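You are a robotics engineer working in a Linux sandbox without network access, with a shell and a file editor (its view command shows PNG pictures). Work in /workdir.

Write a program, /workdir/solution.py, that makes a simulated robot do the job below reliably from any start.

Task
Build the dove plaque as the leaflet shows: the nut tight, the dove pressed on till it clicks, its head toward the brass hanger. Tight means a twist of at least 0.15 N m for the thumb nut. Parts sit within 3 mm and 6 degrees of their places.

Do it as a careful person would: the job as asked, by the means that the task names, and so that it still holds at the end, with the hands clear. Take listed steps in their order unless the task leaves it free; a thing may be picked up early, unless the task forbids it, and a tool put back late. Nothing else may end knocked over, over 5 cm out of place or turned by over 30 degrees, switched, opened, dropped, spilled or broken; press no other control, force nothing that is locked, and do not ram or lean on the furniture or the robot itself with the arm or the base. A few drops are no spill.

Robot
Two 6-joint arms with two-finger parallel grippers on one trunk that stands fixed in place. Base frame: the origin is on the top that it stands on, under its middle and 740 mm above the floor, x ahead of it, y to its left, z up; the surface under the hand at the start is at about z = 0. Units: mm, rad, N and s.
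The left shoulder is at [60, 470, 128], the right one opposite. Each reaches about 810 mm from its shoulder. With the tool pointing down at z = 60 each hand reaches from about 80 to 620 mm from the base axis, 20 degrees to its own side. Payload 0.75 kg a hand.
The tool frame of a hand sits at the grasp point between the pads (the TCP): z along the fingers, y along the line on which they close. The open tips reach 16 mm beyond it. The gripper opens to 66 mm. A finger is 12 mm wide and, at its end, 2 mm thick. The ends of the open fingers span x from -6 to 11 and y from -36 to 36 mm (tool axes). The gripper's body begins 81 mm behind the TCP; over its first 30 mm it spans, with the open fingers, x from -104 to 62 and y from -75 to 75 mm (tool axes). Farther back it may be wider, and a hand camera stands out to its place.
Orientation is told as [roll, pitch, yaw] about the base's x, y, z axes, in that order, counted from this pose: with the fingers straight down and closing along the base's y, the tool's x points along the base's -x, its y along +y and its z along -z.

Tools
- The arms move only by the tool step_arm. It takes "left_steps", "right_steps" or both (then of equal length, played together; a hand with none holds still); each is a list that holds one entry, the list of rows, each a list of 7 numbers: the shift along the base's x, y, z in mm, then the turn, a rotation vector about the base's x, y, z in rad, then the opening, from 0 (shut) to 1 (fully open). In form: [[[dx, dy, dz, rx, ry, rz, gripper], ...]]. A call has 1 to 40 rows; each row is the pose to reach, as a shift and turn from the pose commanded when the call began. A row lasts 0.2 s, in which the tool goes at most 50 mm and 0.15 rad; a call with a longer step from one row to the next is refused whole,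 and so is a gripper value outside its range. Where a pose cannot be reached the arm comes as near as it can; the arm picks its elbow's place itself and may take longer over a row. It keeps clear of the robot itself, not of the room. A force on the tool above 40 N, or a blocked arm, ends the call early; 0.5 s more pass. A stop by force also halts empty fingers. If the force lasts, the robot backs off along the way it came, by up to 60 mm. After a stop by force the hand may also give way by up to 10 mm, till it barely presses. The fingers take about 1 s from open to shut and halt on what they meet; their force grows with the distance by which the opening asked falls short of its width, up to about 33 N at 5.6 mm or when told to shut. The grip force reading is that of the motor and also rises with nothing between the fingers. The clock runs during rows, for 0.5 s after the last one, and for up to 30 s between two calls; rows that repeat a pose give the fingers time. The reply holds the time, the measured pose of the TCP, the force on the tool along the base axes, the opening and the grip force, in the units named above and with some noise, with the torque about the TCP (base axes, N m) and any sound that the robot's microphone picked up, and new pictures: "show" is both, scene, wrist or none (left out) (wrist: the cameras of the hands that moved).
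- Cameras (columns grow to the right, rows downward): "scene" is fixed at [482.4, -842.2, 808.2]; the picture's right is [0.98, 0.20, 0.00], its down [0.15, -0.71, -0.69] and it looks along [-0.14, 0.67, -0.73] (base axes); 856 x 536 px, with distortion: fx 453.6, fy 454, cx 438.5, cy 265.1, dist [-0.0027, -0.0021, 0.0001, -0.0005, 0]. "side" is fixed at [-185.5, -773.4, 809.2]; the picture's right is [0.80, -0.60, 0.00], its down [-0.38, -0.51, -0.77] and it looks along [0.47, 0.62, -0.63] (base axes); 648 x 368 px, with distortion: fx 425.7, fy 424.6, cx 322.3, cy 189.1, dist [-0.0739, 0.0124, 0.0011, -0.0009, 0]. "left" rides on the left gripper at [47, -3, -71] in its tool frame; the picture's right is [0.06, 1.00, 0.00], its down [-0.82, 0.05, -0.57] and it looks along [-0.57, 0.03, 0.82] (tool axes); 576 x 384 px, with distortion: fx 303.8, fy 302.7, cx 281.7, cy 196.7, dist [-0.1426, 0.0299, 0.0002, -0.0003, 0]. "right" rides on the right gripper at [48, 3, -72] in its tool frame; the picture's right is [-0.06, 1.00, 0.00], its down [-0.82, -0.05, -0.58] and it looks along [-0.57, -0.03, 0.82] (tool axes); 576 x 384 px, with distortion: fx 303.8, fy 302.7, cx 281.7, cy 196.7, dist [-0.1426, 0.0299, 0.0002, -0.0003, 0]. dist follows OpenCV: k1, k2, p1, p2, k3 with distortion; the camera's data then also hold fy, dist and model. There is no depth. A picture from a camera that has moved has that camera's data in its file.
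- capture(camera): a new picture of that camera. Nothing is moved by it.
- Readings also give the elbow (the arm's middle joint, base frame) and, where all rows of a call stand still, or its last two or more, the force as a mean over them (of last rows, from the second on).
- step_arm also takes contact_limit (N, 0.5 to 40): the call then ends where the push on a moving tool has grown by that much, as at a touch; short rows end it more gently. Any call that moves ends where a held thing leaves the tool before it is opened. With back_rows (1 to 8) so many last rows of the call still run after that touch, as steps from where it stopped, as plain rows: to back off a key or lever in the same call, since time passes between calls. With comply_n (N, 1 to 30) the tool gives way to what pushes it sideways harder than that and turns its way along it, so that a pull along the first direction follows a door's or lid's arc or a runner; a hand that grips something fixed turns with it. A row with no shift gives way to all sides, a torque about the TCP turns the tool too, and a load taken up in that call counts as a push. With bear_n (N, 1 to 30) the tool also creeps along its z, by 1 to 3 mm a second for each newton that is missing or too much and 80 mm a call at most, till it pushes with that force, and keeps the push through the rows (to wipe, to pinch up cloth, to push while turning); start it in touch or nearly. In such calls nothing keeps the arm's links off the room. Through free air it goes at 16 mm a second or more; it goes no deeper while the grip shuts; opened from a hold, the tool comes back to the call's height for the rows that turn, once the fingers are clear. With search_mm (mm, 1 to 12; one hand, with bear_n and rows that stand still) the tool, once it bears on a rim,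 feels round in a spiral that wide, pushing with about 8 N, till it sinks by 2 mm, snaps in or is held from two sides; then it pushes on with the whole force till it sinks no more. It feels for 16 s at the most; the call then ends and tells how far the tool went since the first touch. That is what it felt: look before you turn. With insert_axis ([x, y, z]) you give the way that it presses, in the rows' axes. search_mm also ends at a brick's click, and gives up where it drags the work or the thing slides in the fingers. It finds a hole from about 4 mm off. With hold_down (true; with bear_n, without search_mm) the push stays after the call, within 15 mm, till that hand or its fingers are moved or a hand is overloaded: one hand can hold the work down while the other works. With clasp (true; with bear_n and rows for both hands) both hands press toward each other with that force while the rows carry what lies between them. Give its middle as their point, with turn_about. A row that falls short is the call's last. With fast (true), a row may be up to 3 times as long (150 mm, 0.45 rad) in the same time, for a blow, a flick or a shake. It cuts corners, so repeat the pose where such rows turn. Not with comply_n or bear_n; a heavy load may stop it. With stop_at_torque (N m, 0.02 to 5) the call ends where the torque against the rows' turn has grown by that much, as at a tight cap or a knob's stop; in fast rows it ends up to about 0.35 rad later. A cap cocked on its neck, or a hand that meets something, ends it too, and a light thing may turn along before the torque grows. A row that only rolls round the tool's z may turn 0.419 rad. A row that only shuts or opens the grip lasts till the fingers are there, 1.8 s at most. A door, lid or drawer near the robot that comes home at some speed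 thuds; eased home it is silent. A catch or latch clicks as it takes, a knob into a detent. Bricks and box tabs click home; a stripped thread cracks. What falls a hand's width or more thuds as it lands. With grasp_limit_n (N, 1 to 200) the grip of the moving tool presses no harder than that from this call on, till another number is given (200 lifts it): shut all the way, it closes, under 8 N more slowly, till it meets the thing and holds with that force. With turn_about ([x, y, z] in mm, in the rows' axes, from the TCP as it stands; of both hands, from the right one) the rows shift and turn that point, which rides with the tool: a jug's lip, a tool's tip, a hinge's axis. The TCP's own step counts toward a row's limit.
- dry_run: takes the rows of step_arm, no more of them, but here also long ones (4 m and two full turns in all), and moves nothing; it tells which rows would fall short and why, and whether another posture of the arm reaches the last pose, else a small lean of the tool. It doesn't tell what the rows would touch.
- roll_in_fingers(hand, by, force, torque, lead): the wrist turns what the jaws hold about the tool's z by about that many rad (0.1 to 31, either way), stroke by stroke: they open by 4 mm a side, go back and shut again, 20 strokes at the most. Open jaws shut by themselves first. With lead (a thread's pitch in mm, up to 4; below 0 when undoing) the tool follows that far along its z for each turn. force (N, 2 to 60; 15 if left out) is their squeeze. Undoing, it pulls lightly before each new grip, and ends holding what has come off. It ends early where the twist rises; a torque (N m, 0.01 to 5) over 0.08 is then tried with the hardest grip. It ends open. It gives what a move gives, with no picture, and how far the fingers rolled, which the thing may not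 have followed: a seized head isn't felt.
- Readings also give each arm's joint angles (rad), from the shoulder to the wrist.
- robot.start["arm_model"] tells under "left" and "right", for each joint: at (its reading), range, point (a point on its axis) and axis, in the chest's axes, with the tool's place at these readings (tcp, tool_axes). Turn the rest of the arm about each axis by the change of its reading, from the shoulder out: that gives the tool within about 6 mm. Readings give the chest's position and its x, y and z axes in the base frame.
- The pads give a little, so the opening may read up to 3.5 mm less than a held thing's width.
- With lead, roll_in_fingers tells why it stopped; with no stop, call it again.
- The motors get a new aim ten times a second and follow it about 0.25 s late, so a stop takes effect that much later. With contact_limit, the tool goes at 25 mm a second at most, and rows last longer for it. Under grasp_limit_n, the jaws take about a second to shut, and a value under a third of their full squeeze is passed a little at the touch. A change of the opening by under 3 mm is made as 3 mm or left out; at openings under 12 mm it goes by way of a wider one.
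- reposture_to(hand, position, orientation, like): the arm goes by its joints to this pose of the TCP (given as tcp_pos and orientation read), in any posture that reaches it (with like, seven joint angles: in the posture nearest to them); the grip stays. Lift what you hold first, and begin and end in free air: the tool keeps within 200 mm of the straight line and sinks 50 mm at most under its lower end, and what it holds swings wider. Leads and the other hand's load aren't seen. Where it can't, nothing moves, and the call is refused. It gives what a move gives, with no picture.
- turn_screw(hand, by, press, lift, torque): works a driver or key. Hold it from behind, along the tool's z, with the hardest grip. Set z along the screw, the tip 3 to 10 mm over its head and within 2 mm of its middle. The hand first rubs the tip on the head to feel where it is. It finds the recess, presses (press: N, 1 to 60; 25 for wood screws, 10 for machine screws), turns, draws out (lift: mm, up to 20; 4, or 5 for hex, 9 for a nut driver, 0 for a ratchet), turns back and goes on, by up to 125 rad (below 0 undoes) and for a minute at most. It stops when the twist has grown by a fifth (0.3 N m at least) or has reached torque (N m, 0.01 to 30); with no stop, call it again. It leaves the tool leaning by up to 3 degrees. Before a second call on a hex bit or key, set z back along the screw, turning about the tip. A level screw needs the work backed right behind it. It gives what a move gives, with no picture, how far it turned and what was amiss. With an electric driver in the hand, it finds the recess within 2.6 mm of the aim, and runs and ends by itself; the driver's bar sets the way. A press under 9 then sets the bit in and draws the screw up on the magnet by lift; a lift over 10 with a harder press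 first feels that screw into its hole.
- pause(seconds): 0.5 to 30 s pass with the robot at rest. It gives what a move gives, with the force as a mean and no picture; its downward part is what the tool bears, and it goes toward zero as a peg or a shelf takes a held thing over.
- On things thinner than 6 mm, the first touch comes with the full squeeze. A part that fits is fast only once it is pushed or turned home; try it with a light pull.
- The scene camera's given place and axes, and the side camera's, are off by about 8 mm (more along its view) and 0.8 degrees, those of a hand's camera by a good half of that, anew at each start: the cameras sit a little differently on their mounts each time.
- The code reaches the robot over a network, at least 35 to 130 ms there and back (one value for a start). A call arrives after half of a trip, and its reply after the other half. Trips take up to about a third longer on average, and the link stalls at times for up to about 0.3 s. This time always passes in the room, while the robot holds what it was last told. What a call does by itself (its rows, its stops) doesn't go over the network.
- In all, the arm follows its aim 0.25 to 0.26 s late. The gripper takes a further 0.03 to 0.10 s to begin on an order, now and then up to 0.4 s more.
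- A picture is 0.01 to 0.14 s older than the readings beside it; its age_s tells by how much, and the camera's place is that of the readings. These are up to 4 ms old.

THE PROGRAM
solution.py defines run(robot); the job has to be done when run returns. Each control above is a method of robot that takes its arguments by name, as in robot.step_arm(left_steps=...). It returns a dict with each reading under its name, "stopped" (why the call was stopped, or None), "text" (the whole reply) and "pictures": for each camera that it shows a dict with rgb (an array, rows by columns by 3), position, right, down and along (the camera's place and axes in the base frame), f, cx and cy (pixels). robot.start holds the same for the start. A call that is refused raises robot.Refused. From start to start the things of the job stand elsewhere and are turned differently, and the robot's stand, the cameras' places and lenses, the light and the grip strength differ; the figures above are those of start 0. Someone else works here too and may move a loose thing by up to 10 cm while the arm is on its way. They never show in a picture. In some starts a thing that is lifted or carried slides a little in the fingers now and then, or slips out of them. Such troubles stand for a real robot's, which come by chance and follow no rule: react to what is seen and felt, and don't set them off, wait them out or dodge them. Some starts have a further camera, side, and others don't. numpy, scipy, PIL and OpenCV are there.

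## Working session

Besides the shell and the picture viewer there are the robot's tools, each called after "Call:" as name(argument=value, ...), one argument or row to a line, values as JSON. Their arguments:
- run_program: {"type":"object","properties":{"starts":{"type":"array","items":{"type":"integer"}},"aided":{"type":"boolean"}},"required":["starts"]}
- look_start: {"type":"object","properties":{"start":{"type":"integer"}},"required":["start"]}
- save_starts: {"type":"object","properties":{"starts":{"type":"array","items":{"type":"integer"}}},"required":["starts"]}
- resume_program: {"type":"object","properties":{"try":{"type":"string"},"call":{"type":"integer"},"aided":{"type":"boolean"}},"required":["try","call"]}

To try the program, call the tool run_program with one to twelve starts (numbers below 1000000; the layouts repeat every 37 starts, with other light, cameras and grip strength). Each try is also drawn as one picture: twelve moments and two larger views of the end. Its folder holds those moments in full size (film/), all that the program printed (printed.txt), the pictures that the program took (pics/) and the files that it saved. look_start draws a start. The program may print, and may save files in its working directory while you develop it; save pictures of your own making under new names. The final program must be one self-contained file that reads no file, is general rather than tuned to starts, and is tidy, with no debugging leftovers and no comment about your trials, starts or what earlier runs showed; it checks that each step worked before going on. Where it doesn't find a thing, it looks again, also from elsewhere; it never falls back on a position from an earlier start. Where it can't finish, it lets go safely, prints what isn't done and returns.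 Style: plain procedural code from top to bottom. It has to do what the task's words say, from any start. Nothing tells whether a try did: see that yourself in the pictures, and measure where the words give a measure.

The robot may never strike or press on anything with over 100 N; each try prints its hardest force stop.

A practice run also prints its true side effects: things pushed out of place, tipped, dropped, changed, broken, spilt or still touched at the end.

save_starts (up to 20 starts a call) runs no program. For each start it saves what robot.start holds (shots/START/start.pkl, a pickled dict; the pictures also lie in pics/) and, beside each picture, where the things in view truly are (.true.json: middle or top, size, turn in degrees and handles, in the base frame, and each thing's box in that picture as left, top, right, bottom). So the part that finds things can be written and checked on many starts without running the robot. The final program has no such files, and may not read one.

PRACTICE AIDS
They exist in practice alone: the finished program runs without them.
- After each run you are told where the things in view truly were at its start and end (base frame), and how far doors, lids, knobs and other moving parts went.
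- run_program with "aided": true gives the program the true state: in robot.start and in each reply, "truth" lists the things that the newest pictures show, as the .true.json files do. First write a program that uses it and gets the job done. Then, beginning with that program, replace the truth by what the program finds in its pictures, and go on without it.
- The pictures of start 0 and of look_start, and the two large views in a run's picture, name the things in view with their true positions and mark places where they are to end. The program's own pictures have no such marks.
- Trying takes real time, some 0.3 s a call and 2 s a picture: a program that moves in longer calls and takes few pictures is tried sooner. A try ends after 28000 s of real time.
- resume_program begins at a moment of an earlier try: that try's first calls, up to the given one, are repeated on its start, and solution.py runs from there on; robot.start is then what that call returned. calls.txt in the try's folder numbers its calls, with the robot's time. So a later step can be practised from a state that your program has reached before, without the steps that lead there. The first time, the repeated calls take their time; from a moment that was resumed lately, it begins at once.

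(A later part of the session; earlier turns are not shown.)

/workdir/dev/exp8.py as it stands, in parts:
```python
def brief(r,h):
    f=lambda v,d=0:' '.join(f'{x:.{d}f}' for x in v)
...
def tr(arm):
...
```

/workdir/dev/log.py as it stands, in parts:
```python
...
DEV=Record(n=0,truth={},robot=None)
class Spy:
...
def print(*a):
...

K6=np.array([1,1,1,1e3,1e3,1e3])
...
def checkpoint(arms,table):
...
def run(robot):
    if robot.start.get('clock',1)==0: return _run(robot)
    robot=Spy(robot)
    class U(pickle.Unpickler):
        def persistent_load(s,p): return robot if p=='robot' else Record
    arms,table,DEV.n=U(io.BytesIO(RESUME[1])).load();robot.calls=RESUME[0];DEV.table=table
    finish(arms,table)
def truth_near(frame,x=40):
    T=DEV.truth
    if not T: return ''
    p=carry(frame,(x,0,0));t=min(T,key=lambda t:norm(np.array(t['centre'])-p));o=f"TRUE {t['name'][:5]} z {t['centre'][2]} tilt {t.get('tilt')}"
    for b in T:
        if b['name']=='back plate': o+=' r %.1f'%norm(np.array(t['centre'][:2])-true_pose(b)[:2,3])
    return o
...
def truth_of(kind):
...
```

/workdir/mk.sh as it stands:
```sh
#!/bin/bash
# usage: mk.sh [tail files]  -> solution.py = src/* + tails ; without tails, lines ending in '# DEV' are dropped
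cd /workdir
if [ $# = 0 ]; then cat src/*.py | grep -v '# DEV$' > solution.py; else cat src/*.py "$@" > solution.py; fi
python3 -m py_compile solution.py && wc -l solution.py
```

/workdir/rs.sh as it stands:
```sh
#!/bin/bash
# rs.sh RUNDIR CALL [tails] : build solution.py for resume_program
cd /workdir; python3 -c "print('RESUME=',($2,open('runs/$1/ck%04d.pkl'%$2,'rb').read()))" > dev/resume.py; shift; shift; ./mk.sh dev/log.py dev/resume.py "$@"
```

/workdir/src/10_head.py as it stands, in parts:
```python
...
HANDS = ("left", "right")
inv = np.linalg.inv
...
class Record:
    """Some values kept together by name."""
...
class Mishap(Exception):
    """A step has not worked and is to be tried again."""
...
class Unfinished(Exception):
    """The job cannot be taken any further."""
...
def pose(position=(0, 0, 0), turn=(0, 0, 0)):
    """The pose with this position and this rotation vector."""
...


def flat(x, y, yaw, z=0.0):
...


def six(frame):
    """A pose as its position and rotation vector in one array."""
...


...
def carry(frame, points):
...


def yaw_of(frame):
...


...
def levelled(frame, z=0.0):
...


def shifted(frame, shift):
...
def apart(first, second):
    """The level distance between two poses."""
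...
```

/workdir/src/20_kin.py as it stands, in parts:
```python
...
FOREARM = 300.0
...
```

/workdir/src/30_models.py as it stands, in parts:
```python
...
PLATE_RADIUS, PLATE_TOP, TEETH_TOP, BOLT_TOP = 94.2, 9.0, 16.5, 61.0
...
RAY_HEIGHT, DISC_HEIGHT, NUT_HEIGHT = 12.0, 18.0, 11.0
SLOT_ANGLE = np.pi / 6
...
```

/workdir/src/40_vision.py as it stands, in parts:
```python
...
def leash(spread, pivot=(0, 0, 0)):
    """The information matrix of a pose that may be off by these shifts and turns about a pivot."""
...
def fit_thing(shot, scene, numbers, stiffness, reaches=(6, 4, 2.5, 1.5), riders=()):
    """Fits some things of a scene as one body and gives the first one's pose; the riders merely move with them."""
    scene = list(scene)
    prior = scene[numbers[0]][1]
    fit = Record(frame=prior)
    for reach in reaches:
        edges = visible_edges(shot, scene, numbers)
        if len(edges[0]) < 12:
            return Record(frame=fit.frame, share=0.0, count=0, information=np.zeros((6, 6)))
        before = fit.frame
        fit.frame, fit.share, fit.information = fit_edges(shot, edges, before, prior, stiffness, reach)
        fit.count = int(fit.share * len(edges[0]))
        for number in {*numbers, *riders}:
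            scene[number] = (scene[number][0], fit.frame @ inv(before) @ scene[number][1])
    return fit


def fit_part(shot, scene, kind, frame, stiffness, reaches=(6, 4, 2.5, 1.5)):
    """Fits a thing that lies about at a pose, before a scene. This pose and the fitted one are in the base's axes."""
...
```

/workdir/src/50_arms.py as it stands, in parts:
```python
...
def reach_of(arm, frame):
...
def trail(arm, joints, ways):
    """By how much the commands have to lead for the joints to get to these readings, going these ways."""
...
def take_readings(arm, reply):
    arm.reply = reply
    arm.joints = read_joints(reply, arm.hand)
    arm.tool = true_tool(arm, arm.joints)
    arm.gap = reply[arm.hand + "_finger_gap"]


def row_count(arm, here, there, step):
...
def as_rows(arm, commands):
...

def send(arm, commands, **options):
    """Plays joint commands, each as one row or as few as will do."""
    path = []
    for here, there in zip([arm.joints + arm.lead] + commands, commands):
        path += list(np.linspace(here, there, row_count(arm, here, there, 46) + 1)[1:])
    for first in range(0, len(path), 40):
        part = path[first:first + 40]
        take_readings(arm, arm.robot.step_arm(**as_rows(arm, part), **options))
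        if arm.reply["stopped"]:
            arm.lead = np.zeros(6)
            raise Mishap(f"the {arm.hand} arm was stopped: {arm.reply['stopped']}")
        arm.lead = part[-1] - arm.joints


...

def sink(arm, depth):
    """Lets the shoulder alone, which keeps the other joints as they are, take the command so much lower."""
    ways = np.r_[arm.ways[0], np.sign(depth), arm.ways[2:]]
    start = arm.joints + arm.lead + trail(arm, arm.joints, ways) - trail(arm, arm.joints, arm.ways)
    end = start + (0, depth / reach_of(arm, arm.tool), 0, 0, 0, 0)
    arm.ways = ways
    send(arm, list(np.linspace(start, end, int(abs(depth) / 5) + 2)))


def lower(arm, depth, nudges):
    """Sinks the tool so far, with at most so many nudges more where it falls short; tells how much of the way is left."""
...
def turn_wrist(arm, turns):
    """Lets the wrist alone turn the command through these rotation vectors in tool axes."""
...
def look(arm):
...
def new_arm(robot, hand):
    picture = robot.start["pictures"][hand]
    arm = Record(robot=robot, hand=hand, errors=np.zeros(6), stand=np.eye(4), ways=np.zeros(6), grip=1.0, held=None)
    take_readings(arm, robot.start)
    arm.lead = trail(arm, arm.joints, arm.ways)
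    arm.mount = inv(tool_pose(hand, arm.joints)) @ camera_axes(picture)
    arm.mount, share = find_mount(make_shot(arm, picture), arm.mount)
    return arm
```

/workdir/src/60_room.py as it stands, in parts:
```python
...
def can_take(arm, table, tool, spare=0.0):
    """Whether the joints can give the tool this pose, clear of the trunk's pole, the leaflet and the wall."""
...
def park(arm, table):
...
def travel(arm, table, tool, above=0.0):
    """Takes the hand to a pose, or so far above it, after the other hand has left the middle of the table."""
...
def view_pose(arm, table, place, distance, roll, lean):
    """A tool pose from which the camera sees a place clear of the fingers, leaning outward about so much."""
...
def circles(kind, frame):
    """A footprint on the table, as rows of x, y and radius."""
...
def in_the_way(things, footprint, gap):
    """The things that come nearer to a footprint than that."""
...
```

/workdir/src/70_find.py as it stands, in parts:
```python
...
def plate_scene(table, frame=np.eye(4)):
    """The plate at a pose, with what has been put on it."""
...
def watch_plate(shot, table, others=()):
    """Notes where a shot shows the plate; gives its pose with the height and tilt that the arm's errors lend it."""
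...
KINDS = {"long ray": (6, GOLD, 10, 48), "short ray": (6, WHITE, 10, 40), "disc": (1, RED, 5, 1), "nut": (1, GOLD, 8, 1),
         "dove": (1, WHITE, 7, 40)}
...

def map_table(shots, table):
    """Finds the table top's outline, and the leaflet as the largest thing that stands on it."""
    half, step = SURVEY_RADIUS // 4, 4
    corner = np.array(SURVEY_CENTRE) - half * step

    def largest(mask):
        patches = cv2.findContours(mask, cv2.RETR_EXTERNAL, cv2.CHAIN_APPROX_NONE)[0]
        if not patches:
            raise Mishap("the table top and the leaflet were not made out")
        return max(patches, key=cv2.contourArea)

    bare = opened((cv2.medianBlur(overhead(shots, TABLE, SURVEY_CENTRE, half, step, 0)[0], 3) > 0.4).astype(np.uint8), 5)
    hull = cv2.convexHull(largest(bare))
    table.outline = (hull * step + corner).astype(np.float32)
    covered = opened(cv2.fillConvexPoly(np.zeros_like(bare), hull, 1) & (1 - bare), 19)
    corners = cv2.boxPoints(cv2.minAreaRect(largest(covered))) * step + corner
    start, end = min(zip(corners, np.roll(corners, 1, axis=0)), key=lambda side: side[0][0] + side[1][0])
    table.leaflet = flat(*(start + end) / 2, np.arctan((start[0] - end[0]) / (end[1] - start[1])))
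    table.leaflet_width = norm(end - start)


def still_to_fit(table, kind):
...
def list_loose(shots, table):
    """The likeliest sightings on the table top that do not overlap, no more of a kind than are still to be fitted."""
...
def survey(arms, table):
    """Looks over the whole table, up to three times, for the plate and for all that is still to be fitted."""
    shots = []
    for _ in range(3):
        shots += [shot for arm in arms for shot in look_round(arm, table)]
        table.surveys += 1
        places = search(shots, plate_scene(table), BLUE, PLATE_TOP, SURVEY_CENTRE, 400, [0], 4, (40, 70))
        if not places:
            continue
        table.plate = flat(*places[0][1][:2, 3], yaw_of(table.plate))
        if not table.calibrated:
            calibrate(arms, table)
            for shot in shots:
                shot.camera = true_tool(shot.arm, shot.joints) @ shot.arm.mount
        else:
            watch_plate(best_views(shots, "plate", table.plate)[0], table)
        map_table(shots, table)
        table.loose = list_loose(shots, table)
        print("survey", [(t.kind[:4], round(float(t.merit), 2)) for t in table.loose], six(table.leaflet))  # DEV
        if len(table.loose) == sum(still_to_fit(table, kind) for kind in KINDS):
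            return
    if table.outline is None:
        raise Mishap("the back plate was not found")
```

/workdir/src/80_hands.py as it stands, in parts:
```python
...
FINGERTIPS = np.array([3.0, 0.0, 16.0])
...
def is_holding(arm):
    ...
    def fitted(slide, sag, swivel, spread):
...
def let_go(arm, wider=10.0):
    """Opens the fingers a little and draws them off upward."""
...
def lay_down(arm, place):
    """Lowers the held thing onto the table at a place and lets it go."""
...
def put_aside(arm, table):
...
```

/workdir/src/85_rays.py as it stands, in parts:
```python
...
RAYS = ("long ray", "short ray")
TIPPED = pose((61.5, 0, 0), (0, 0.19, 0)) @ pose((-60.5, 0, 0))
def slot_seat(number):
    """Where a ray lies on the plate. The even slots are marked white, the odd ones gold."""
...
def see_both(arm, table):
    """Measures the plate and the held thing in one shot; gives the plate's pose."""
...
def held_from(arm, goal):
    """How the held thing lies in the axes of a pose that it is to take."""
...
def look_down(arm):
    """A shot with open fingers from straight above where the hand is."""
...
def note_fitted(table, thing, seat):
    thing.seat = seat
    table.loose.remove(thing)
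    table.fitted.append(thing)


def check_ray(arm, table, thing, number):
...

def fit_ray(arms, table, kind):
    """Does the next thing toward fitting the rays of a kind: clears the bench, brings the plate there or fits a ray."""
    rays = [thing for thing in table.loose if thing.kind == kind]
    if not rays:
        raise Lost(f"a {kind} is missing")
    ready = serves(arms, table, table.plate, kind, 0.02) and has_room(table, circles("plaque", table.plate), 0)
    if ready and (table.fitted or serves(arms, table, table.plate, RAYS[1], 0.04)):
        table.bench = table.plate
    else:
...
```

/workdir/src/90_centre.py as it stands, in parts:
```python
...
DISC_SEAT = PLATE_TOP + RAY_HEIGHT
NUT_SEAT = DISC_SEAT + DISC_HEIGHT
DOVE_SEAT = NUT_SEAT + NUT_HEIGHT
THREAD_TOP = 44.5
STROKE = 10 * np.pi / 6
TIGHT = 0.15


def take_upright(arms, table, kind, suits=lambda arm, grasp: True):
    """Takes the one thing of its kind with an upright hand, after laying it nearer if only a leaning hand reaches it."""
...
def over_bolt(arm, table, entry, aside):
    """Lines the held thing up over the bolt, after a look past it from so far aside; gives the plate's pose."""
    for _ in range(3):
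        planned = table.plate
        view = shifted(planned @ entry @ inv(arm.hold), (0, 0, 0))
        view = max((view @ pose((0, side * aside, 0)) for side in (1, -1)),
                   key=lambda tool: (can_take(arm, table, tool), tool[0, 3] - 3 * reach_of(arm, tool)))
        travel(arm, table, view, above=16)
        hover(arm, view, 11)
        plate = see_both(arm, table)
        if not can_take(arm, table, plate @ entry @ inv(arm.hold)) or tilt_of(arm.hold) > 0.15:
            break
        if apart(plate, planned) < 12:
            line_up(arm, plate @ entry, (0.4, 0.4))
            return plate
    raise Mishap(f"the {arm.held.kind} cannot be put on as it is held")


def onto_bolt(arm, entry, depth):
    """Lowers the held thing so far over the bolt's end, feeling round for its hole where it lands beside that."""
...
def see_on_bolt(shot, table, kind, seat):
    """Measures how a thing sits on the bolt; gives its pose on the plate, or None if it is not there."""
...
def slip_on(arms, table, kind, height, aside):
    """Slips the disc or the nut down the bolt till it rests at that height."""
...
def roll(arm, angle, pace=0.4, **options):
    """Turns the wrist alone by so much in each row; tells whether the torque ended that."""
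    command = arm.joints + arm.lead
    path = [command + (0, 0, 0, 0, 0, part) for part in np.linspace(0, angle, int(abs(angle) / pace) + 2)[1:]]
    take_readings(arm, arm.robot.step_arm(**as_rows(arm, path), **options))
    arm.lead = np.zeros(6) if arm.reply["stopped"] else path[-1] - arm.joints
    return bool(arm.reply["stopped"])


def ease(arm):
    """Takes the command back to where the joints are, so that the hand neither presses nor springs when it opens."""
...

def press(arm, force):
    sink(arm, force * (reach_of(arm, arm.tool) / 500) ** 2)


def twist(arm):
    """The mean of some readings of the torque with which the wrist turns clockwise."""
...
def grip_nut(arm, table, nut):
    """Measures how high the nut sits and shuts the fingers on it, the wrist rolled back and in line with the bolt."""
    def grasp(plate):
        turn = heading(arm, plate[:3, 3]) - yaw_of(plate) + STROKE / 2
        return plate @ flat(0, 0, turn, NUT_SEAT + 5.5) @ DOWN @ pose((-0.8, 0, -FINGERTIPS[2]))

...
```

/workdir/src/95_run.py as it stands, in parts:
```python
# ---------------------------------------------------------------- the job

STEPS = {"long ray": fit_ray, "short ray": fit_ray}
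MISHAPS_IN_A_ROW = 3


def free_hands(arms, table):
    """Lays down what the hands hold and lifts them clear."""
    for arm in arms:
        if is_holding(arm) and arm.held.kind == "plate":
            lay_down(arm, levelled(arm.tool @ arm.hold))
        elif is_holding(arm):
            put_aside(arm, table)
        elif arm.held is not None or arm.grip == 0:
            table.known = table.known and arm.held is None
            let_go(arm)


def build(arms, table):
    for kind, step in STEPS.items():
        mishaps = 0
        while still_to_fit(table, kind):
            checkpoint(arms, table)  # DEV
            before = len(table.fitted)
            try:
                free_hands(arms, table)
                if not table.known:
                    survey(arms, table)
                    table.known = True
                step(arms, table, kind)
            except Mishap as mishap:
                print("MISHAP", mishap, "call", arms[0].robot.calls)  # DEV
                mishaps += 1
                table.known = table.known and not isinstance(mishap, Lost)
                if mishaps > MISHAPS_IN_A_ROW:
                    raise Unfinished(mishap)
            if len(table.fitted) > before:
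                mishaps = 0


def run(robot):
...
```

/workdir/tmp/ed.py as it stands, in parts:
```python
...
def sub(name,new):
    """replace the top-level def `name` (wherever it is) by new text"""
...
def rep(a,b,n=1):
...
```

```bash
cd /workdir && cat runs/022_start7/log.txt | grep -v '^  plate' | cut -c1-230
```

```text
   t478 p 218.0 4.3 60.5 | q 1.217 0.579 1.286 0.084 1.285 -1.210 | F -1 -6 11 | M -0.13 0.03 0.04 | g 26.2
q6 -1.215 lead 3.5 mz -0.116 9.2 26.2
q6 -1.226 lead -0.5 mz -0.146 9.6 26.2
q6 -1.239 lead -3.0 mz -0.185 10.3 26.2
q6 -1.254 lead -2.8 mz -0.204 8.4 26.2
q6 -1.270 lead -1.4 mz -0.251 8.8 26.2
q6 -1.280 lead -6.5 mz -0.237 14.8 26.2
q6 -1.299 lead -2.6 mz -0.242 11.2 26.2
q6 -1.308 lead -8.1 mz -0.250 10.3 26.2
   shot 50 call 281 [('back p', [240.0, 5.0, 31.0], -103.0, 0, [0.0, 61.0]), ('clamp ', [219.0, 10.0, 26.0], 94.0, 0, [17.0, 35.0]), ('thumb ', [218.0, 10.0, 44.0], -175.0, 0, [39.0, 50.0])]
q6 -1.617 lead 30.2 mz 0.185 16.5 26.2 
q6 -1.591 lead 34.5 mz 0.196 16.5 26.2 
q6 -1.562 lead 35.2 mz 0.190 21.3 26.2 
q6 -1.537 lead 40.2 mz 0.213 15.0 26.2 
q6 -1.495 lead 28.6 mz 0.164 16.0 26.2 
q6 -1.472 lead 35.1 mz 0.229 16.6 26.2 
q6 -1.444 lead 37.6 mz 0.251 13.6 26.2 
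q6 -1.412 lead 35.8 mz 0.266 14.8 26.2 
q6 -1.375 lead 28.3 mz 0.178 15.5 26.2 
q6 -1.352 lead 35.6 mz 0.290 15.3 26.2 
q6 -1.325 lead 38.2 mz 0.302 14.4 26.2 
q6 -1.297 lead 40.5 mz 0.323 15.1 26.2 
q6 -1.268 lead 41.7 mz 0.300 13.8 26.2 
q6 -1.228 lead 31.7 mz 0.260 16.5 26.2 
q6 -1.205 lead 38.8 mz 0.342 14.0 26.2 
q6 -1.179 lead 42.1 mz 0.430 14.8 26.2 
q6 -1.155 lead 48.4 mz 0.432 12.8 26.2 
q6 -1.113 lead 36.8 mz 0.351 17.3 26.6 
q6 -1.087 lead 40.8 mz 0.411 17.0 26.6 
q6 -1.058 lead 41.4 mz 0.394 11.8 26.6 
q6 -1.023 lead 36.1 mz 0.348 15.3 26.6 
q6 -0.995 lead 38.6 mz 0.374 13.6 26.9 
q6 -0.954 lead 27.2 mz 0.155 13.9 26.6 
q6 -0.937 lead 40.3 mz 0.365 19.8 26.2 
q6 -0.895 lead 28.5 mz 0.293 14.1 26.2 
q6 -0.871 lead 34.8 mz 0.372 19.2 26.2 
q6 -0.844 lead 37.9 mz 0.406 13.1 25.9 
q6 -0.821 lead 44.3 mz 0.475 18.8 25.9 
q6 -0.783 lead 36.9 mz 0.377 12.7 25.9 
q6 -0.759 lead 42.7 mz 0.407 18.3 25.9 
q6 -0.721 lead 34.2 mz 0.403 12.3 25.9 
q6 -0.698 lead 41.7 mz 0.242 14.5 25.9 
q6 -0.654 lead 27.7 mz 0.272 15.1 25.5 
q6 -0.628 lead 31.4 mz 0.334 16.0 25.5 
q6 -0.580 lead 13.1 mz 0.096 14.6 24.8 
q6 -0.559 lead 22.2 mz 0.003 15.1 24.8 
   shot 51 call 499 [('back p', [240.0, 8.0, 31.0], -105.0, 0, [0.0, 61.0]), ('clamp ', [219.0, 14.0, 26.0], 91.0, 0, [17.0, 35.0]), ('thumb ', [218.0, 14.0, 44.0], 162.0, 0, [39.0, 50.0])]
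  ON BOLT nut 52 share 0.94 [  -0.09   -0.08   39.35   -1.03   -3.62 1166.6 ] TRUE z [39.0, 50.0] tilt 0 plateyaw -9 rel [  0.79  -0.32 177.01]
CK 504 2 t 759.3
```

```bash
cd /workdir
python3 - <<'E'
exec(open('tmp/ed.py').read())
rep('''            arm.lead = np.zeros(6)
            raise''','''            note_stop(arm)
            raise''')
rep('''def send(arm, commands, **options):''','''def note_stop(arm):
    """After a stop the command rests where the arm has come to rest."""
    arm.ways = np.zeros(6)
    arm.lead = trail(arm, arm.joints, arm.ways)


def send(arm, commands):''')
rep('**as_rows(arm, part), **options))','**as_rows(arm, part)))')
rep('''    arm.lead = np.zeros(6) if arm.reply["stopped"] else path[-1] - arm.joints
''','''    arm.lead = path[-1] - arm.joints
    if arm.reply["stopped"]:
        note_stop(arm)
''')
rep('flat(0, 0, turn, NUT_SEAT + 5.5)','flat(0, 0, turn, max(NUT_SEAT + 5.5, nut.seat[2, 3] + 4))')
rep("view = shifted(planned @ entry @ inv(arm.hold), (0, 0, 0))\n        view = max((view @ pose","view = max((planned @ entry @ inv(arm.hold) @ pose")
E
cat >> src/90_centre.py <<'E'
def holds_twist(arm):
    """Turns on in small steps as long as the nut resists; tells whether it then takes well over the twist asked."""
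    for step in range(14):
        roll(arm, 0.035)
        torque = twist(arm) - WRIST_FRICTION
        print("  twist %.3f" % torque, arm.reply[arm.hand + "_contact_force"][2])  # DEV
        if torque > 1.4 * TIGHT:
            return True
        if step > 1 and torque < 0.6 * TIGHT:
            break
    return False


def tighten_nut(arms, table):
    """Screws the nut down stroke by stroke, pressing on it so that the plate does not turn along."""
    nut = table.fitted[-1]
    arm = min(arms, key=lambda arm: apart(arm.tool, table.plate))
    for _ in range(14):
        grip_nut(arm, table, nut)
        press(arm, 12)
        table.tight = nut.seat[2, 3] < NUT_SEAT + 2.2 and holds_twist(arm) and carry(arm.tool, FINGERTIPS)[2] > NUT_SEAT + 1
        if not table.tight:
            roll(arm, STROKE / 2 - arm.joints[5], 0.2, stop_at_torque=TIGHT)
        print("  tips %.1f" % carry(arm.tool, FINGERTIPS)[2], arm.reply[arm.hand + "_contact_force"][2])  # DEV
        ease(arm)
        let_go(arm)
        if table.tight:
            return
    raise Mishap("the nut does not get tight")


def find_hanger(arm, table):
    """Looks behind which white slot the hanger is, and counts the plate's yaw from there."""
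    shares = np.zeros(6)
    for roll_angle in (0, 1.57, -1.57, 2.9):
        tool = view_pose(arm, table, table.plate[:3, 3], 300, roll_angle, 0)
        if tool is not None:
            arm.grip = 1.0
            travel(arm, table, tool)
            shot = look(arm)
            plate = watch_plate(shot, table)
            for k in range(6):
                fit = fit_part(shot, plate_scene(table, inv(shot.camera) @ plate), "hanger",
                               plate @ flat(0, 0, 2 * k * SLOT_ANGLE), leash([1, 1, 0.1, 0.001, 0.001, 0.01]), (3, 1.5))
                shares[k] = max(shares[k], fit.share * (fit.count > 30))
            print("  hanger", shot.n, shares)  # DEV
            if shares.max() > max(0.6, np.sort(shares)[-2] + 0.25):
                turn = flat(0, 0, 2 * shares.argmax() * SLOT_ANGLE)
                table.plate = table.plate @ turn
                for thing in table.fitted:
                    thing.seat = inv(turn) @ thing.seat
                return
    raise Mishap("the hanger was not made out")


E
cat > dev/exp9.py <<'E'
def build(arms,table):
  try:
    table.fitted[0].seat=pose((0,0,17))
    find_hanger(arms[1],table);print(np.degrees(yaw_of(table.plate)))
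    entry=pose((0,0,BOLT_TOP))
    arm,dove=take_upright(arms,table,'dove',lambda arm,grasp:can_take(arm,table,table.plate@entry@grasp,.05))
    checkpoint(arms,table)
    for off in ((3,0),(0,2),(-2,0),(1.3,0),(0,-1.3),(0,0)):
        plate=over_bolt(arm,table,entry@pose((*off,0)),0)
        lower(arm,held_from(arm,plate@entry)[2]+3,1);print('OFF',off,held_from(arm,plate@entry)*K6,arm.reply[arm.hand+'_contact_force'][2]);look(arm);print(truth_of('dove'))
        if off!=(0,0): sink(arm,-14)
    checkpoint(arms,table)
    for i in range(10):
        press(arm,3);brief(arm.reply,arm.hand);print(held_from(arm,plate@entry)*K6)
    look(arm);print(truth_of('dove'));ease(arm);let_go(arm);see_on_bolt(look_down(arm),table,'dove',pose((0,0,DOVE_SEAT)));checkpoint(arms,table)
  except Mishap as m: print('MISHAP',m)
E
./rs.sh 021_start7 387 dev/exp8.py dev/exp9.py
```

```text
1806 solution.py
```

Call:
resume_program(
  try="021_start7",
  call=387,
  aided=true,
)

```text
start 7: the program ran to its end; ended at 777 s after 85 calls; force stops 0; side effects: none; picture: runs/023_start7/film.png
truly, at the start (base frame, mm): back plate middle [432.0, -114.0, 31.0], turned -87.0 degrees; long ray middle [313.0, 90.0, 6.0], turned 55.0 degrees; long ray middle [204.0, 307.0, 6.0], turned 112.0 degrees; long ray middle [310.0, 257.0, 6.0], turned -8.0 degrees; long ray middle [449.0, 57.0, 6.0], turned -111.0 degrees; long ray middle [481.0, 152.0, 6.0], turned 2.0 degrees; long ray middle [380.0, 197.0, 6.0], turned 4.0 degrees; short ray middle [223.0, -229.0, 6.0], turned -137.0 degrees; short ray middle [91.0, -235.0, 6.0], turned 23.0 degrees; short ray middle [490.0, -413.0, 6.0], turned 75.0 degrees; short ray middle [235.0, -8.0, 6.0], turned -83.0 degrees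; short ray middle [335.0, -358.0, 6.0], turned 140.0 degrees; short ray middle [639.0, -387.0, 6.0], turned 78.0 degrees; clamp disc middle [370.0, -544.0, 9.0], turned 105.0 degrees; thumb nut middle [413.0, -330.0, 6.0], turned 116.0 degrees; wooden dove middle [487.0, 361.0, 9.0], turned -149.0 degrees
truly, at the end (base frame, mm): back plate middle [233.0, -4.0, 31.0], turned -141.0 degrees; long ray middle [202.0, 216.0, 6.0], turned 164.0 degrees; long ray middle [204.0, 307.0, 6.0], turned 112.0 degrees; long ray middle [310.0, 257.0, 6.0], turned -8.0 degrees; long ray middle [449.0, 57.0, 6.0], turned -111.0 degrees; long ray middle [481.0, 152.0, 6.0], turned 2.0 degrees; long ray middle [380.0, 197.0, 6.0], turned 4.0 degrees; short ray middle [223.0, -229.0, 6.0], turned -137.0 degrees; short ray middle [91.0, -235.0, 6.0], turned 23.0 degrees; short ray middle [490.0, -413.0, 6.0], turned 75.0 degrees; short ray middle [106.0, 178.0, 6.0], turned -171.0 degrees; short ray middle [335.0, -358.0, 6.0], turned 140.0 degrees; short ray middle [639.0, -387.0, 6.0], turned 78.0 degrees; clamp disc middle [219.0, 13.0, 26.0], turned 55.0 degrees; thumb nut middle [219.0, 14.0, 44.0], turned 126.0 degrees; wooden dove middle [218.0, 15.0, 62.0], turned -141.0 degrees
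```

```bash
cd /workdir && cat runs/023_start7/log.txt | cut -c1-200
```

```text
  plate 53 share 0.89 n 890 [ 0.3   0.37  0.06  0.11  2.18 -1.61]
  hanger 53 [0.   0.   0.   0.   0.   0.85]
-51.55856344226841
take dove left [491.13 355.43   0.17  -0.    -0.    -1.04] tilt 0.00 call 389
  see dove 54 share 0.84 n 171 [-0.05 -0.12  0.83  0.17 -1.36  1.5 ]
  down [ 0.27 -0.38  0.16]
  gap 21.7 [ 0.25 -0.27  0.14]
CK 398 2 t 660.9
  plate 55 share 0.70 n 195 [ 0.03  0.33 -0.69  3.13 -1.88  5.06]
  held 55 share 0.64 0.64 n 175 [ -0.89  -0.19   0.23   2.77 -10.19   2.  ] 21.7
  miss [-0.16 -0.34  0.   -2.03 -7.54 -0.53] height 13.3
OFF (3, 0) [ 3.08 -0.22  0.1  -1.93 -8.33 -0.3 ] 6.0
TRUE z [61.0, 80.0] tilt 0 plateyaw -51 rel [ 3.68 -0.03  0.  ]
  plate 57 share 0.71 n 206 [-0.29 -0.13 -0.83  4.76 -1.65 -0.83]
  held 57 share 0.68 0.68 n 186 [ 0.05 -0.    0.16  2.17  2.69 -0.82] 21.7
  miss [ 1.82  0.58 -0.01 -1.39  2.01 -2.75] height 13.5
  miss [ 0.04  0.12 -0.   -1.51 -1.27 -2.17] height 9.7
OFF (0, 2) [ 0.24  1.91  0.51 -2.24 -2.15 -2.1 ] 6.2
TRUE z [61.0, 80.0] tilt 0 plateyaw -51 rel [-0.05  1.71  0.  ]
  plate 59 share 0.78 n 214 [-0.08  0.28 -0.71  0.84  1.22  1.44]
  held 59 share 0.68 0.68 n 185 [ 0.07  0.    0.14 -2.86  2.01  1.36] 21.7
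  miss [ 0.39 -0.02  0.   -6.93  2.77  1.63] height 8.4
OFF (-2, 0) [-1.53  0.22 -5.04 -2.6   9.2   0.92] 2.1
TRUE z [54.0, 74.0] tilt 0 plateyaw -51 rel [-0.53 -0.48  0.  ]
  plate 61 share 0.72 n 203 [-0.17  0.18 -0.53  5.93 -1.39 -0.57]
  held 61 share 0.69 0.69 n 189 [  0.06   0.     0.09   0.46 -16.15   1.09] 21.7
  miss [  0.4    0.84  -0.01   0.14 -13.23   0.89] height 9.9
  miss [-1.05 -0.63  0.01  3.38  3.07 -2.58] height 14.7
  miss [ 0.48 -0.74  0.   -5.88 -1.1   1.88] height 14.5
  miss [-0.04  0.23 -0.    1.51  1.75  0.5 ] height 15.0
OFF (1.3, 0) [ 1.84 -0.62  0.51 -0.5  -1.24  1.7 ] 7.6
TRUE z [61.0, 80.0] tilt 0 plateyaw -51 rel [ 1.65 -0.96  0.  ]
  plate 63 share 0.78 n 205 [-0.55  0.22 -1.03 -2.2  -2.42 -2.74]
  held 63 share 0.69 0.69 n 189 [-0.02 -0.09 -0.03  5.4  -1.35 -0.99] 21.7
  miss [ 1.24 -0.46 -0.    4.31  0.11  1.86] height 12.2
  miss [-0.04  0.24  0.    0.97 -0.54  0.27] height 8.3
OFF (0, -1.3) [-0.91 -0.81 -4.12  4.51  9.13  0.15] -2.0
TRUE z [56.0, 75.0] tilt 0 plateyaw -51 rel [-0.53 -0.48  0.  ]
  plate 65 share 0.75 n 206 [-0.09 -0.44 -0.74  5.49 -0.64  2.74]
  held 65 share 0.69 0.69 n 189 [  0.03   0.01   0.06   1.3  -10.95   0.99] 21.7
  miss [  0.94   0.49  -0.    -4.81 -13.47   0.39] height 12.8
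  miss [ 0.26  0.06 -0.   -0.58 -0.77 -0.82] height 17.8
OFF (0, 0) [-0.79  0.43 -3.91  4.38 10.35 -1.27] 1.3
TRUE z [56.0, 76.0] tilt 1 plateyaw -51 rel [-0.53 -0.48  0.  ]
CK 455 2 t 753.3
   t754 p 223.0 12.8 75.9 | q -1.248 0.539 1.300 0.048 1.348 2.838 | F -1 2 3 | M -0.03 0.00 -0.01 | g 21.7
[-0.48  0.33 -5.91  4.45 10.34 -0.98]
   t756 p 222.9 13.2 75.1 | q -1.247 0.541 1.301 0.047 1.349 2.838 | F -1 1 5 | M 0.28 0.11 0.03 | g 21.7
[-0.92  0.49 -6.71  4.55 13.3  -1.06]
   t756 p 222.9 13.3 74.8 | q -1.248 0.541 1.302 0.048 1.348 2.838 | F -2 6 6 | M 0.05 0.12 -0.02 | g 21.7
[-1.    0.58 -7.02  5.57 13.29 -1.04]
   t758 p 223.0 13.3 74.7 | q -1.247 0.541 1.302 0.048 1.348 2.838 | F -2 8 8 | M -0.12 0.19 0.04 | g 21.7
[-0.94  0.66 -7.12  5.57 13.27 -1.03]
   t758 p 223.0 13.2 74.6 | q -1.247 0.541 1.301 0.048 1.348 2.838 | F -4 13 9 | M -0.17 -0.06 0.01 | g 21.7
[-0.86  0.59 -7.22  5.57 13.28 -1.02]
   t760 p 222.9 12.8 73.5 | q -1.247 0.546 1.296 0.047 1.351 2.838 | F -5 14 11 | M -0.51 0.02 -0.05 | g 21.7
     > heard: snap
     keys {'heard': 'snap'}
[-0.69  0.26 -8.31  5.69 17.26 -1.26]
   t760 p 222.9 12.9 73.6 | q -1.247 0.546 1.297 0.047 1.351 2.839 | F -2 8 15 | M 0.07 0.14 0.01 | g 21.7
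[-0.77  0.32 -8.21  5.68 17.26 -1.27]
   t761 p 223.0 12.8 73.6 | q -1.248 0.549 1.292 0.048 1.357 2.838 | F -5 17 17 | M -0.50 -0.10 -0.03 | g 21.7
[-0.7   0.37 -8.23  7.73 20.22 -1.67]
   t763 p 223.0 12.8 73.6 | q -1.248 0.549 1.292 0.048 1.357 2.838 | F -4 15 18 | M -0.19 -0.02 0.04 | g 21.7
[-0.7   0.37 -8.23  7.73 20.22 -1.67]
   t764 p 223.0 12.7 73.6 | q -1.247 0.552 1.287 0.047 1.363 2.839 | F -6 20 19 | M -0.49 -0.02 0.03 | g 21.7
[-0.71  0.29 -8.23  7.8  24.19 -2.06]
TRUE z [52.0, 71.0] tilt 0 plateyaw -51 rel [0.09 0.3  0.  ]
  plate 68 share 0.80 n 450 [-0.98  0.38 -1.01  1.66  4.72  1.82]
  ON BOLT dove 68 share 0.82 [-0.37  0.06 53.28 -3.3  -3.3   1.36] TRUE z [52.0, 71.0] tilt 0 plateyaw -51 rel [0.09 0.3  0.  ]
CK 471 2 t 768.2
```

```bash
cd /workdir
python3 - <<'E'
exec(open('tmp/ed.py').read())
sub('press','''def press(arm, force):
    """Adds about so much to the downward push, by winding up the shoulder and the elbow, each for its lever."""
    elbow_lever = FOREARM * np.sin(arm.joints[1] + arm.joints[2])
    sink(arm, force * reach_of(arm, arm.tool) ** 2 / JOINT_STIFFNESS, force * elbow_lever / JOINT_STIFFNESS)
''')
rep('def sink(arm, depth):','def sink(arm, depth, elbow=0.0):')
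rep('depth / reach_of(arm, arm.tool), 0, 0, 0, 0)\n    arm.ways','depth / reach_of(arm, arm.tool), elbow, 0, 0, 0)\n    arm.ways')
rep('TIGHT = 0.15\n','TIGHT, WRIST_FRICTION = 0.15, 0.05\nJOINT_STIFFNESS = 280e3\n')
rep('press(arm, 12)','press(arm, 9)')
E
cat > dev/exp9.py <<'E'
def build(arms,table):
  try:
    arm=arms[0];e=table.plate@pose((0,0,BOLT_TOP))
    def say(): print(held_from(arm,e)*K6,arm.reply['left_contact_force'],arm.gap,arm.reply['left_gripper_force'],arm.reply.get('heard',''))
    for i in range(9): press(arm,4);say()
    ease(arm);say()
    take_readings(arm,arm.robot.step_arm(**as_rows(arm,[arm.joints+arm.lead]*4),grasp_limit_n=12));say()
    for i in range(8): press(arm,4);say()
    look(arm);print(truth_of('dove'));ease(arm);say();let_go(arm);see_on_bolt(look_down(arm),table,'dove',pose((0,0,DOVE_SEAT)));checkpoint(arms,table)
  except Mishap as m: print('MISHAP',m)
E
./rs.sh 023_start7 455 dev/exp8.py dev/exp9.py
```

```text
1803 solution.py
```

Call:
resume_program(
  try="023_start7",
  call=455,
  aided=true,
)

```text
start 7: the program ran to its end; ended at 771 s after 10 calls; force stops 1, the hardest at 40 N; side effects: dp dove is still touched; picture: runs/024_start7/film.png
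truly, at the start (base frame, mm): back plate middle [432.0, -114.0, 31.0], turned -87.0 degrees; long ray middle [313.0, 90.0, 6.0], turned 55.0 degrees; long ray middle [204.0, 307.0, 6.0], turned 112.0 degrees; long ray middle [310.0, 257.0, 6.0], turned -8.0 degrees; long ray middle [449.0, 57.0, 6.0], turned -111.0 degrees; long ray middle [481.0, 152.0, 6.0], turned 2.0 degrees; long ray middle [380.0, 197.0, 6.0], turned 4.0 degrees; short ray middle [223.0, -229.0, 6.0], turned -137.0 degrees; short ray middle [91.0, -235.0, 6.0], turned 23.0 degrees; short ray middle [490.0, -413.0, 6.0], turned 75.0 degrees; short ray middle [235.0, -8.0, 6.0], turned -83.0 degrees; short ray middle [335.0, -358.0, 6.0], turned 140.0 degrees; short ray middle [639.0, -387.0, 6.0], turned 78.0 degrees; clamp disc middle [370.0, -544.0, 9.0], turned 105.0 degrees; thumb nut middle [413.0, -330.0, 6.0], turned 116.0 degrees; wooden dove middle [487.0, 361.0, 9.0], turned -149.0 degrees
truly, at the end (base frame, mm): back plate middle [211.0, 370.0, 124.0], turned 56.0 degrees; long ray middle [202.0, 216.0, 6.0], turned 164.0 degrees; long ray middle [204.0, 307.0, 6.0], turned 112.0 degrees; long ray middle [310.0, 257.0, 6.0], turned -8.0 degrees; long ray middle [449.0, 57.0, 6.0], turned -111.0 degrees; long ray middle [481.0, 152.0, 6.0], turned 2.0 degrees; long ray middle [380.0, 197.0, 6.0], turned 4.0 degrees; short ray middle [223.0, -229.0, 6.0], turned -137.0 degrees; short ray middle [91.0, -235.0, 6.0], turned 23.0 degrees; short ray middle [490.0, -413.0, 6.0], turned 75.0 degrees; short ray middle [106.0, 178.0, 6.0], turned -171.0 degrees; short ray middle [335.0, -358.0, 6.0], turned 140.0 degrees; short ray middle [639.0, -387.0, 6.0], turned 78.0 degrees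; clamp disc middle [229.0, 358.0, 119.0], turned -108.0 degrees; thumb nut middle [230.0, 357.0, 137.0], turned -37.0 degrees; wooden dove middle [232.0, 355.0, 154.0], turned 56.0 degrees
```

```bash
cd /workdir && cat runs/024_start7/log.txt | cut -c1-200
```

```text
[-1.05 -0.01 -7.05 11.07 14.66 -1.32] [1.0, -1.7, 4.4] 21.7 33.0 
[-1.29 -0.03 -8.26 11.1  12.68 -0.89] [4.0, -10.2, 13.0] 21.7 32.9 
[-1.28 -0.05 -8.15 10.09 12.69 -0.86] [1.8, -4.0, 11.4] 21.7 33.2 
[-1.42  0.17 -8.96 11.16 14.64 -0.93] [-1.1, 2.4, 12.4] 21.7 32.9 snap
[-1.49  0.23 -8.86 11.16 14.63 -0.93] [0.3, 0.3, 16.0] 21.7 33.3 
[-1.49  0.23 -8.86 11.16 14.63 -0.93] [0.1, -2.7, 21.8] 21.7 33.0 
[-1.57  0.3  -8.96 11.17 14.63 -0.9 ] [7.1, -16.7, 28.7] 21.7 32.9 
[-1.57  0.3  -8.96 11.17 14.63 -0.9 ] [4.4, -10.8, 30.1] 21.7 33.1 
  [call 464 step_arm STOPPED: stopped in row 2 (left hand): the force on the tool passed its limit at 40 N (the readings are from after the stop); the commanded pose is now the measured one ]
MISHAP the left arm was stopped: stopped in row 2 (left hand): the force on the tool passed its limit at 40 N (the readings are from after the stop); the commanded pose is now the measured one
```

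```bash
cd /workdir && python3 - <<'E'
exec(open('tmp/ed.py').read())
rep('''    arm.gap = reply[arm.hand + "_finger_gap"]
''','''    arm.gap = reply[arm.hand + "_finger_gap"]
    arm.heard += str(reply.get("heard", ""))
''')
rep('grip=1.0, held=None)','grip=1.0, held=None,\n                 heard="")')
sub('find_hanger','''def find_hanger(arm, table):
    """Looks behind which white slot the hanger is, and counts the plate's yaw from there."""
    shares = np.zeros(6)
    for roll_angle in (0, 1.57, -1.57, 2.9):
        shot, plate = view_plate(arm, table, roll_angle, 0)
        for k in range(6):
            fit = fit_part(shot, plate_scene(table, inv(shot.camera) @ plate), "hanger",
                           plate @ flat(0, 0, 2 * k * SLOT_ANGLE), leash([1, 1, 0.1, 0.001, 0.001, 0.01]), (3, 1.5))
            shares[k] = max(shares[k], fit.share * (fit.count > 30))
        print("  hanger", shot.n, shares)  # DEV
        if shares.max() > max(0.6, np.sort(shares)[-2] + 0.25):
            turn = flat(0, 0, 2 * shares.argmax() * SLOT_ANGLE)
            table.plate = table.plate @ turn
            for thing in table.fitted:
                thing.seat = inv(turn) @ thing.seat
            return
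    raise Mishap("the hanger was not made out")


def has_clicked(arm):
    return "snap" in arm.heard or "click" in arm.heard


def press_home(arm, table):
    """Presses the held dove on, harder and harder, till it clicks; where no click is heard, a light pull tells if it is fast."""
    try:
        for _ in range(10):
            if not has_clicked(arm) and arm.reply[arm.hand + "_contact_force"][2] < 30:
                press(arm, 4)
                print("  press", arm.reply[arm.hand + "_contact_force"], "%.1f" % held_from(arm, table.plate)[2], arm.heard)  # DEV
    except Mishap:
        print("The press on the dove reached the arm's limit.")
    ease(arm)
    if not has_clicked(arm):
        sink(arm, -10)
        if held_from(arm, see_both(arm, table))[2] > DOVE_SEAT + 2.5:
            raise Mishap("the dove did not click")
        lower(arm, held_from(arm, table.plate)[2] - DOVE_SEAT, 1)


def fit_dove(arms, table):
    """Presses the dove onto the bolt's end with its head toward the hanger."""
    find_hanger(busy_arm(arms, table), table)
    entry = pose((0, 0, BOLT_TOP))
    arm, dove = take_upright(arms, table, "dove", lambda arm, grasp: can_take(arm, table, table.plate @ entry @ grasp, 0.05))
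    plate = over_bolt(arm, table, entry, 0)
    arm.heard = ""
    onto_bolt(arm, plate @ entry, 5)
    if abs(held_from(arm, see_both(arm, table))[5]) > 0.05:
        turn_wrist(arm, [(0, 0, held_from(arm, table.plate)[5])])
    press_home(arm, table)
    note_fitted(table, dove, pose((0, 0, DOVE_SEAT)))
    let_go(arm)
    seen = see_on_bolt(look_down(arm), table, "dove", dove.seat)
    if seen is None or abs(yaw_of(seen)) > 0.09 or abs(seen[2, 3] - DOVE_SEAT) > 3:
        raise Unfinished("the dove has clicked, but it was not seen to sit straight")
''')
rep('DOVE_SEAT = NUT_SEAT + NUT_HEIGHT\nTHREAD_TOP = 44.5','THREAD_TOP, DOVE_SEAT = 44.8, 52.8')
rep('    arm = min(arms, key=lambda arm: apart(arm.tool, table.plate))\n','    arm = busy_arm(arms, table)\n')
rep('''def fit_ray(arms, table, kind):''','''def busy_arm(arms, table):
    return min(arms, key=lambda arm: apart(arm.tool, table.plate))


def view_plate(arm, table, roll_angle, lean):
    """Goes to look at the whole plate; gives the shot and the plate's pose."""
    tool = view_pose(arm, table, table.plate[:3, 3], 300, roll_angle, lean)
    if tool is None:
        raise Mishap("there is no place from where to look at the plate")
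    arm.grip = 1.0
    travel(arm, table, tool)
    shot = look(arm)
    return shot, watch_plate(shot, table)


def inspect_rays(arms, table):
    """Looks at all slots from both sides. A ray that lies flat in one counts as fitted, one that has tipped as loose."""
    views = [view_plate(arm, table, roll_angle, 0.4)
             for arm in sorted(arms, key=lambda arm: apart(arm.tool, table.plate)) for roll_angle in (1.3, -1.3)]
    rays = []
    for number in range(12):
        kind, seat = RAYS[1 - number % 2], slot_seat(number)
        others = Record(fitted=[thing for thing in table.fitted if thing.slot != number])
        guesses = []
        for tip in (np.eye(4), TIPPED):
            fits = [(fit_part(shot, plate_scene(others, inv(shot.camera) @ plate), kind, plate @ seat @ tip,
                              leash([1, 0.4, 0.2, 0.003, 0.003, 0.03]), (4, 2.5, 1.5)), plate) for shot, plate in views]
            fit, plate = max(fits, key=lambda entry: entry[0].count)
            guesses.append(Record(kind=kind, slot=number, flat=tip is not TIPPED, frame=fit.frame, seat=inv(plate) @ fit.frame,
                                  share=np.average([fit.share for fit, _ in fits], weights=[fit.shown + 1e-6 for fit, _ in fits])))
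        rays.append(max(guesses, key=lambda guess: guess.share))
        print("  INSPECT", number, "%.2f %.2f" % (guesses[0].share, guesses[1].share), six(inv(seat) @ rays[-1].seat)[[0, 1, 5]] * (1, 1, 57.3), truth_near(rays[-1].frame))  # DEV
    rays = [ray for ray in rays if ray.share > 0.55]
    table.fitted = [ray for ray in rays if ray.flat]
    table.loose = [thing for thing in table.loose if not in_the_way(rays, circles(thing.kind, thing.frame), -12)]
    table.loose += [ray for ray in rays if not ray.flat]
    table.inspected = True


def fit_ray(arms, table, kind):''')
rep('''    table.fitted.append(thing)
''','''    table.fitted.append(thing)
    table.inspected = False
''')
rep('share=0.0, count=0,','share=0.0, count=0, shown=0,')
rep('        fit.count = int(fit.share * len(edges[0]))\n','        fit.shown, fit.count = len(edges[0]), int(fit.share * len(edges[0]))\n')
open('src/95_run.py','w').write('''# ---------------------------------------------------------------- the job

STEPS_WITHOUT_GAIN = 14
MISHAPS_WITHOUT_GAIN = 4


def undone(table):
    """What is left of the job, in words."""
    left = [f"{still_to_fit(table, kind)} x {kind} to be put on" for kind in KINDS if still_to_fit(table, kind)]
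    return left + ([] if table.tight else ["the nut to be tightened"])


def free_hands(arms, table):
    """Lays down what the hands hold and lifts them clear."""
    for arm in arms:
        if is_holding(arm) and arm.held.kind == "plate":
            lay_down(arm, levelled(arm.tool @ arm.hold))
        elif is_holding(arm):
            put_aside(arm, table)
        elif arm.held is not None or arm.grip == 0:
            table.known = table.known and arm.held is None
            ease(arm)
            let_go(arm)


def next_step(arms, table):
    """Does the next thing in the leaflet's order. Each set of rays is looked over before the work goes on."""
    free_hands(arms, table)
    if not table.known:
        survey(arms, table)
    elif still_to_fit(table, "long ray"):
        fit_ray(arms, table, "long ray")
    elif len(table.fitted) in (6, 12) and not table.inspected:
        inspect_rays(arms, table)
    elif still_to_fit(table, "short ray"):
        fit_ray(arms, table, "short ray")
    elif still_to_fit(table, "disc"):
        slip_on(arms, table, "disc", DISC_SEAT, 70)
    elif still_to_fit(table, "nut"):
        slip_on(arms, table, "nut", THREAD_TOP, 0)
    elif not table.tight:
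        tighten_nut(arms, table)
    else:
        fit_dove(arms, table)


def build(robot, arms, table):
    """Goes on step by step, trying again after a mishap, for as long as the plaque grows."""
    most = steps = mishaps = 0
    while undone(table):
        checkpoint(arms, table)  # DEV
        try:
            next_step(arms, table)
        except (Mishap, robot.Refused) as mishap:
            print("MISHAP", mishap, "call", robot.calls)  # DEV
            mishaps += 1
            table.known = table.known and not isinstance(mishap, Lost)
            if mishaps > MISHAPS_WITHOUT_GAIN:
                raise Unfinished(mishap) from mishap
        steps += 1
        if len(table.fitted) + table.tight > most:
            most, steps, mishaps = len(table.fitted) + table.tight, 0, 0
        elif steps > STEPS_WITHOUT_GAIN:
            raise Unfinished("the work does not get any further")


def withdraw(robot, arms, table):
    """Lets go of everything and takes both hands clear."""
    for _ in range(3):
        try:
            free_hands(arms, table)
            for arm in arms:
                park(arm, table)
            return
        except (Mishap, robot.Refused) as mishap:
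            print("While taking the hands clear:", mishap)


def run(robot):
    robot = Spy(robot)  # DEV
    arms = [new_arm(robot, hand) for hand in HANDS]
    arms[0].other, arms[1].other = arms[1], arms[0]
    table = Record(plate=np.eye(4), bench=np.eye(4), loose=[], fitted=[], outline=None, leaflet=None, surveys=0,
                   known=False, calibrated=False, inspected=False, tight=False)
    finish(robot, arms, table)  # DEV
def finish(robot, arms, table):  # DEV
    try:
        build(robot, arms, table)
        print("The plaque is built.")
    except Unfinished as reason:
        print(f"Stopped, because {reason}. Not done:", "; ".join(undone(table)) or "the dove's place is not confirmed")
    withdraw(robot, arms, table)
''')
rep('''        map_table(shots, table)
        table.loose = list_loose(shots, table)
''','''        map_table(shots, table)
        table.loose, table.known = list_loose(shots, table), True
''')
rep('''    if table.outline is None:
        raise Mishap("the back plate was not found")''','''    if not table.known:
        raise Mishap("the back plate was not found")''')
s=open('dev/log.py').read()
s=s.replace("    finish(arms,table)\n","    finish(robot,arms,table)\n")
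s=s.replace("def truth_near","""_finish=finish
def finish(robot,arms,table):
    try: _finish(robot,arms,table)
    except Exception:
        import traceback;print('CRASH',traceback.format_exc()[-1500:])
def truth_near""",1)
open('dev/log.py','w').write(s)
E
./mk.sh dev/log.py
```

```text
1899 solution.py
```

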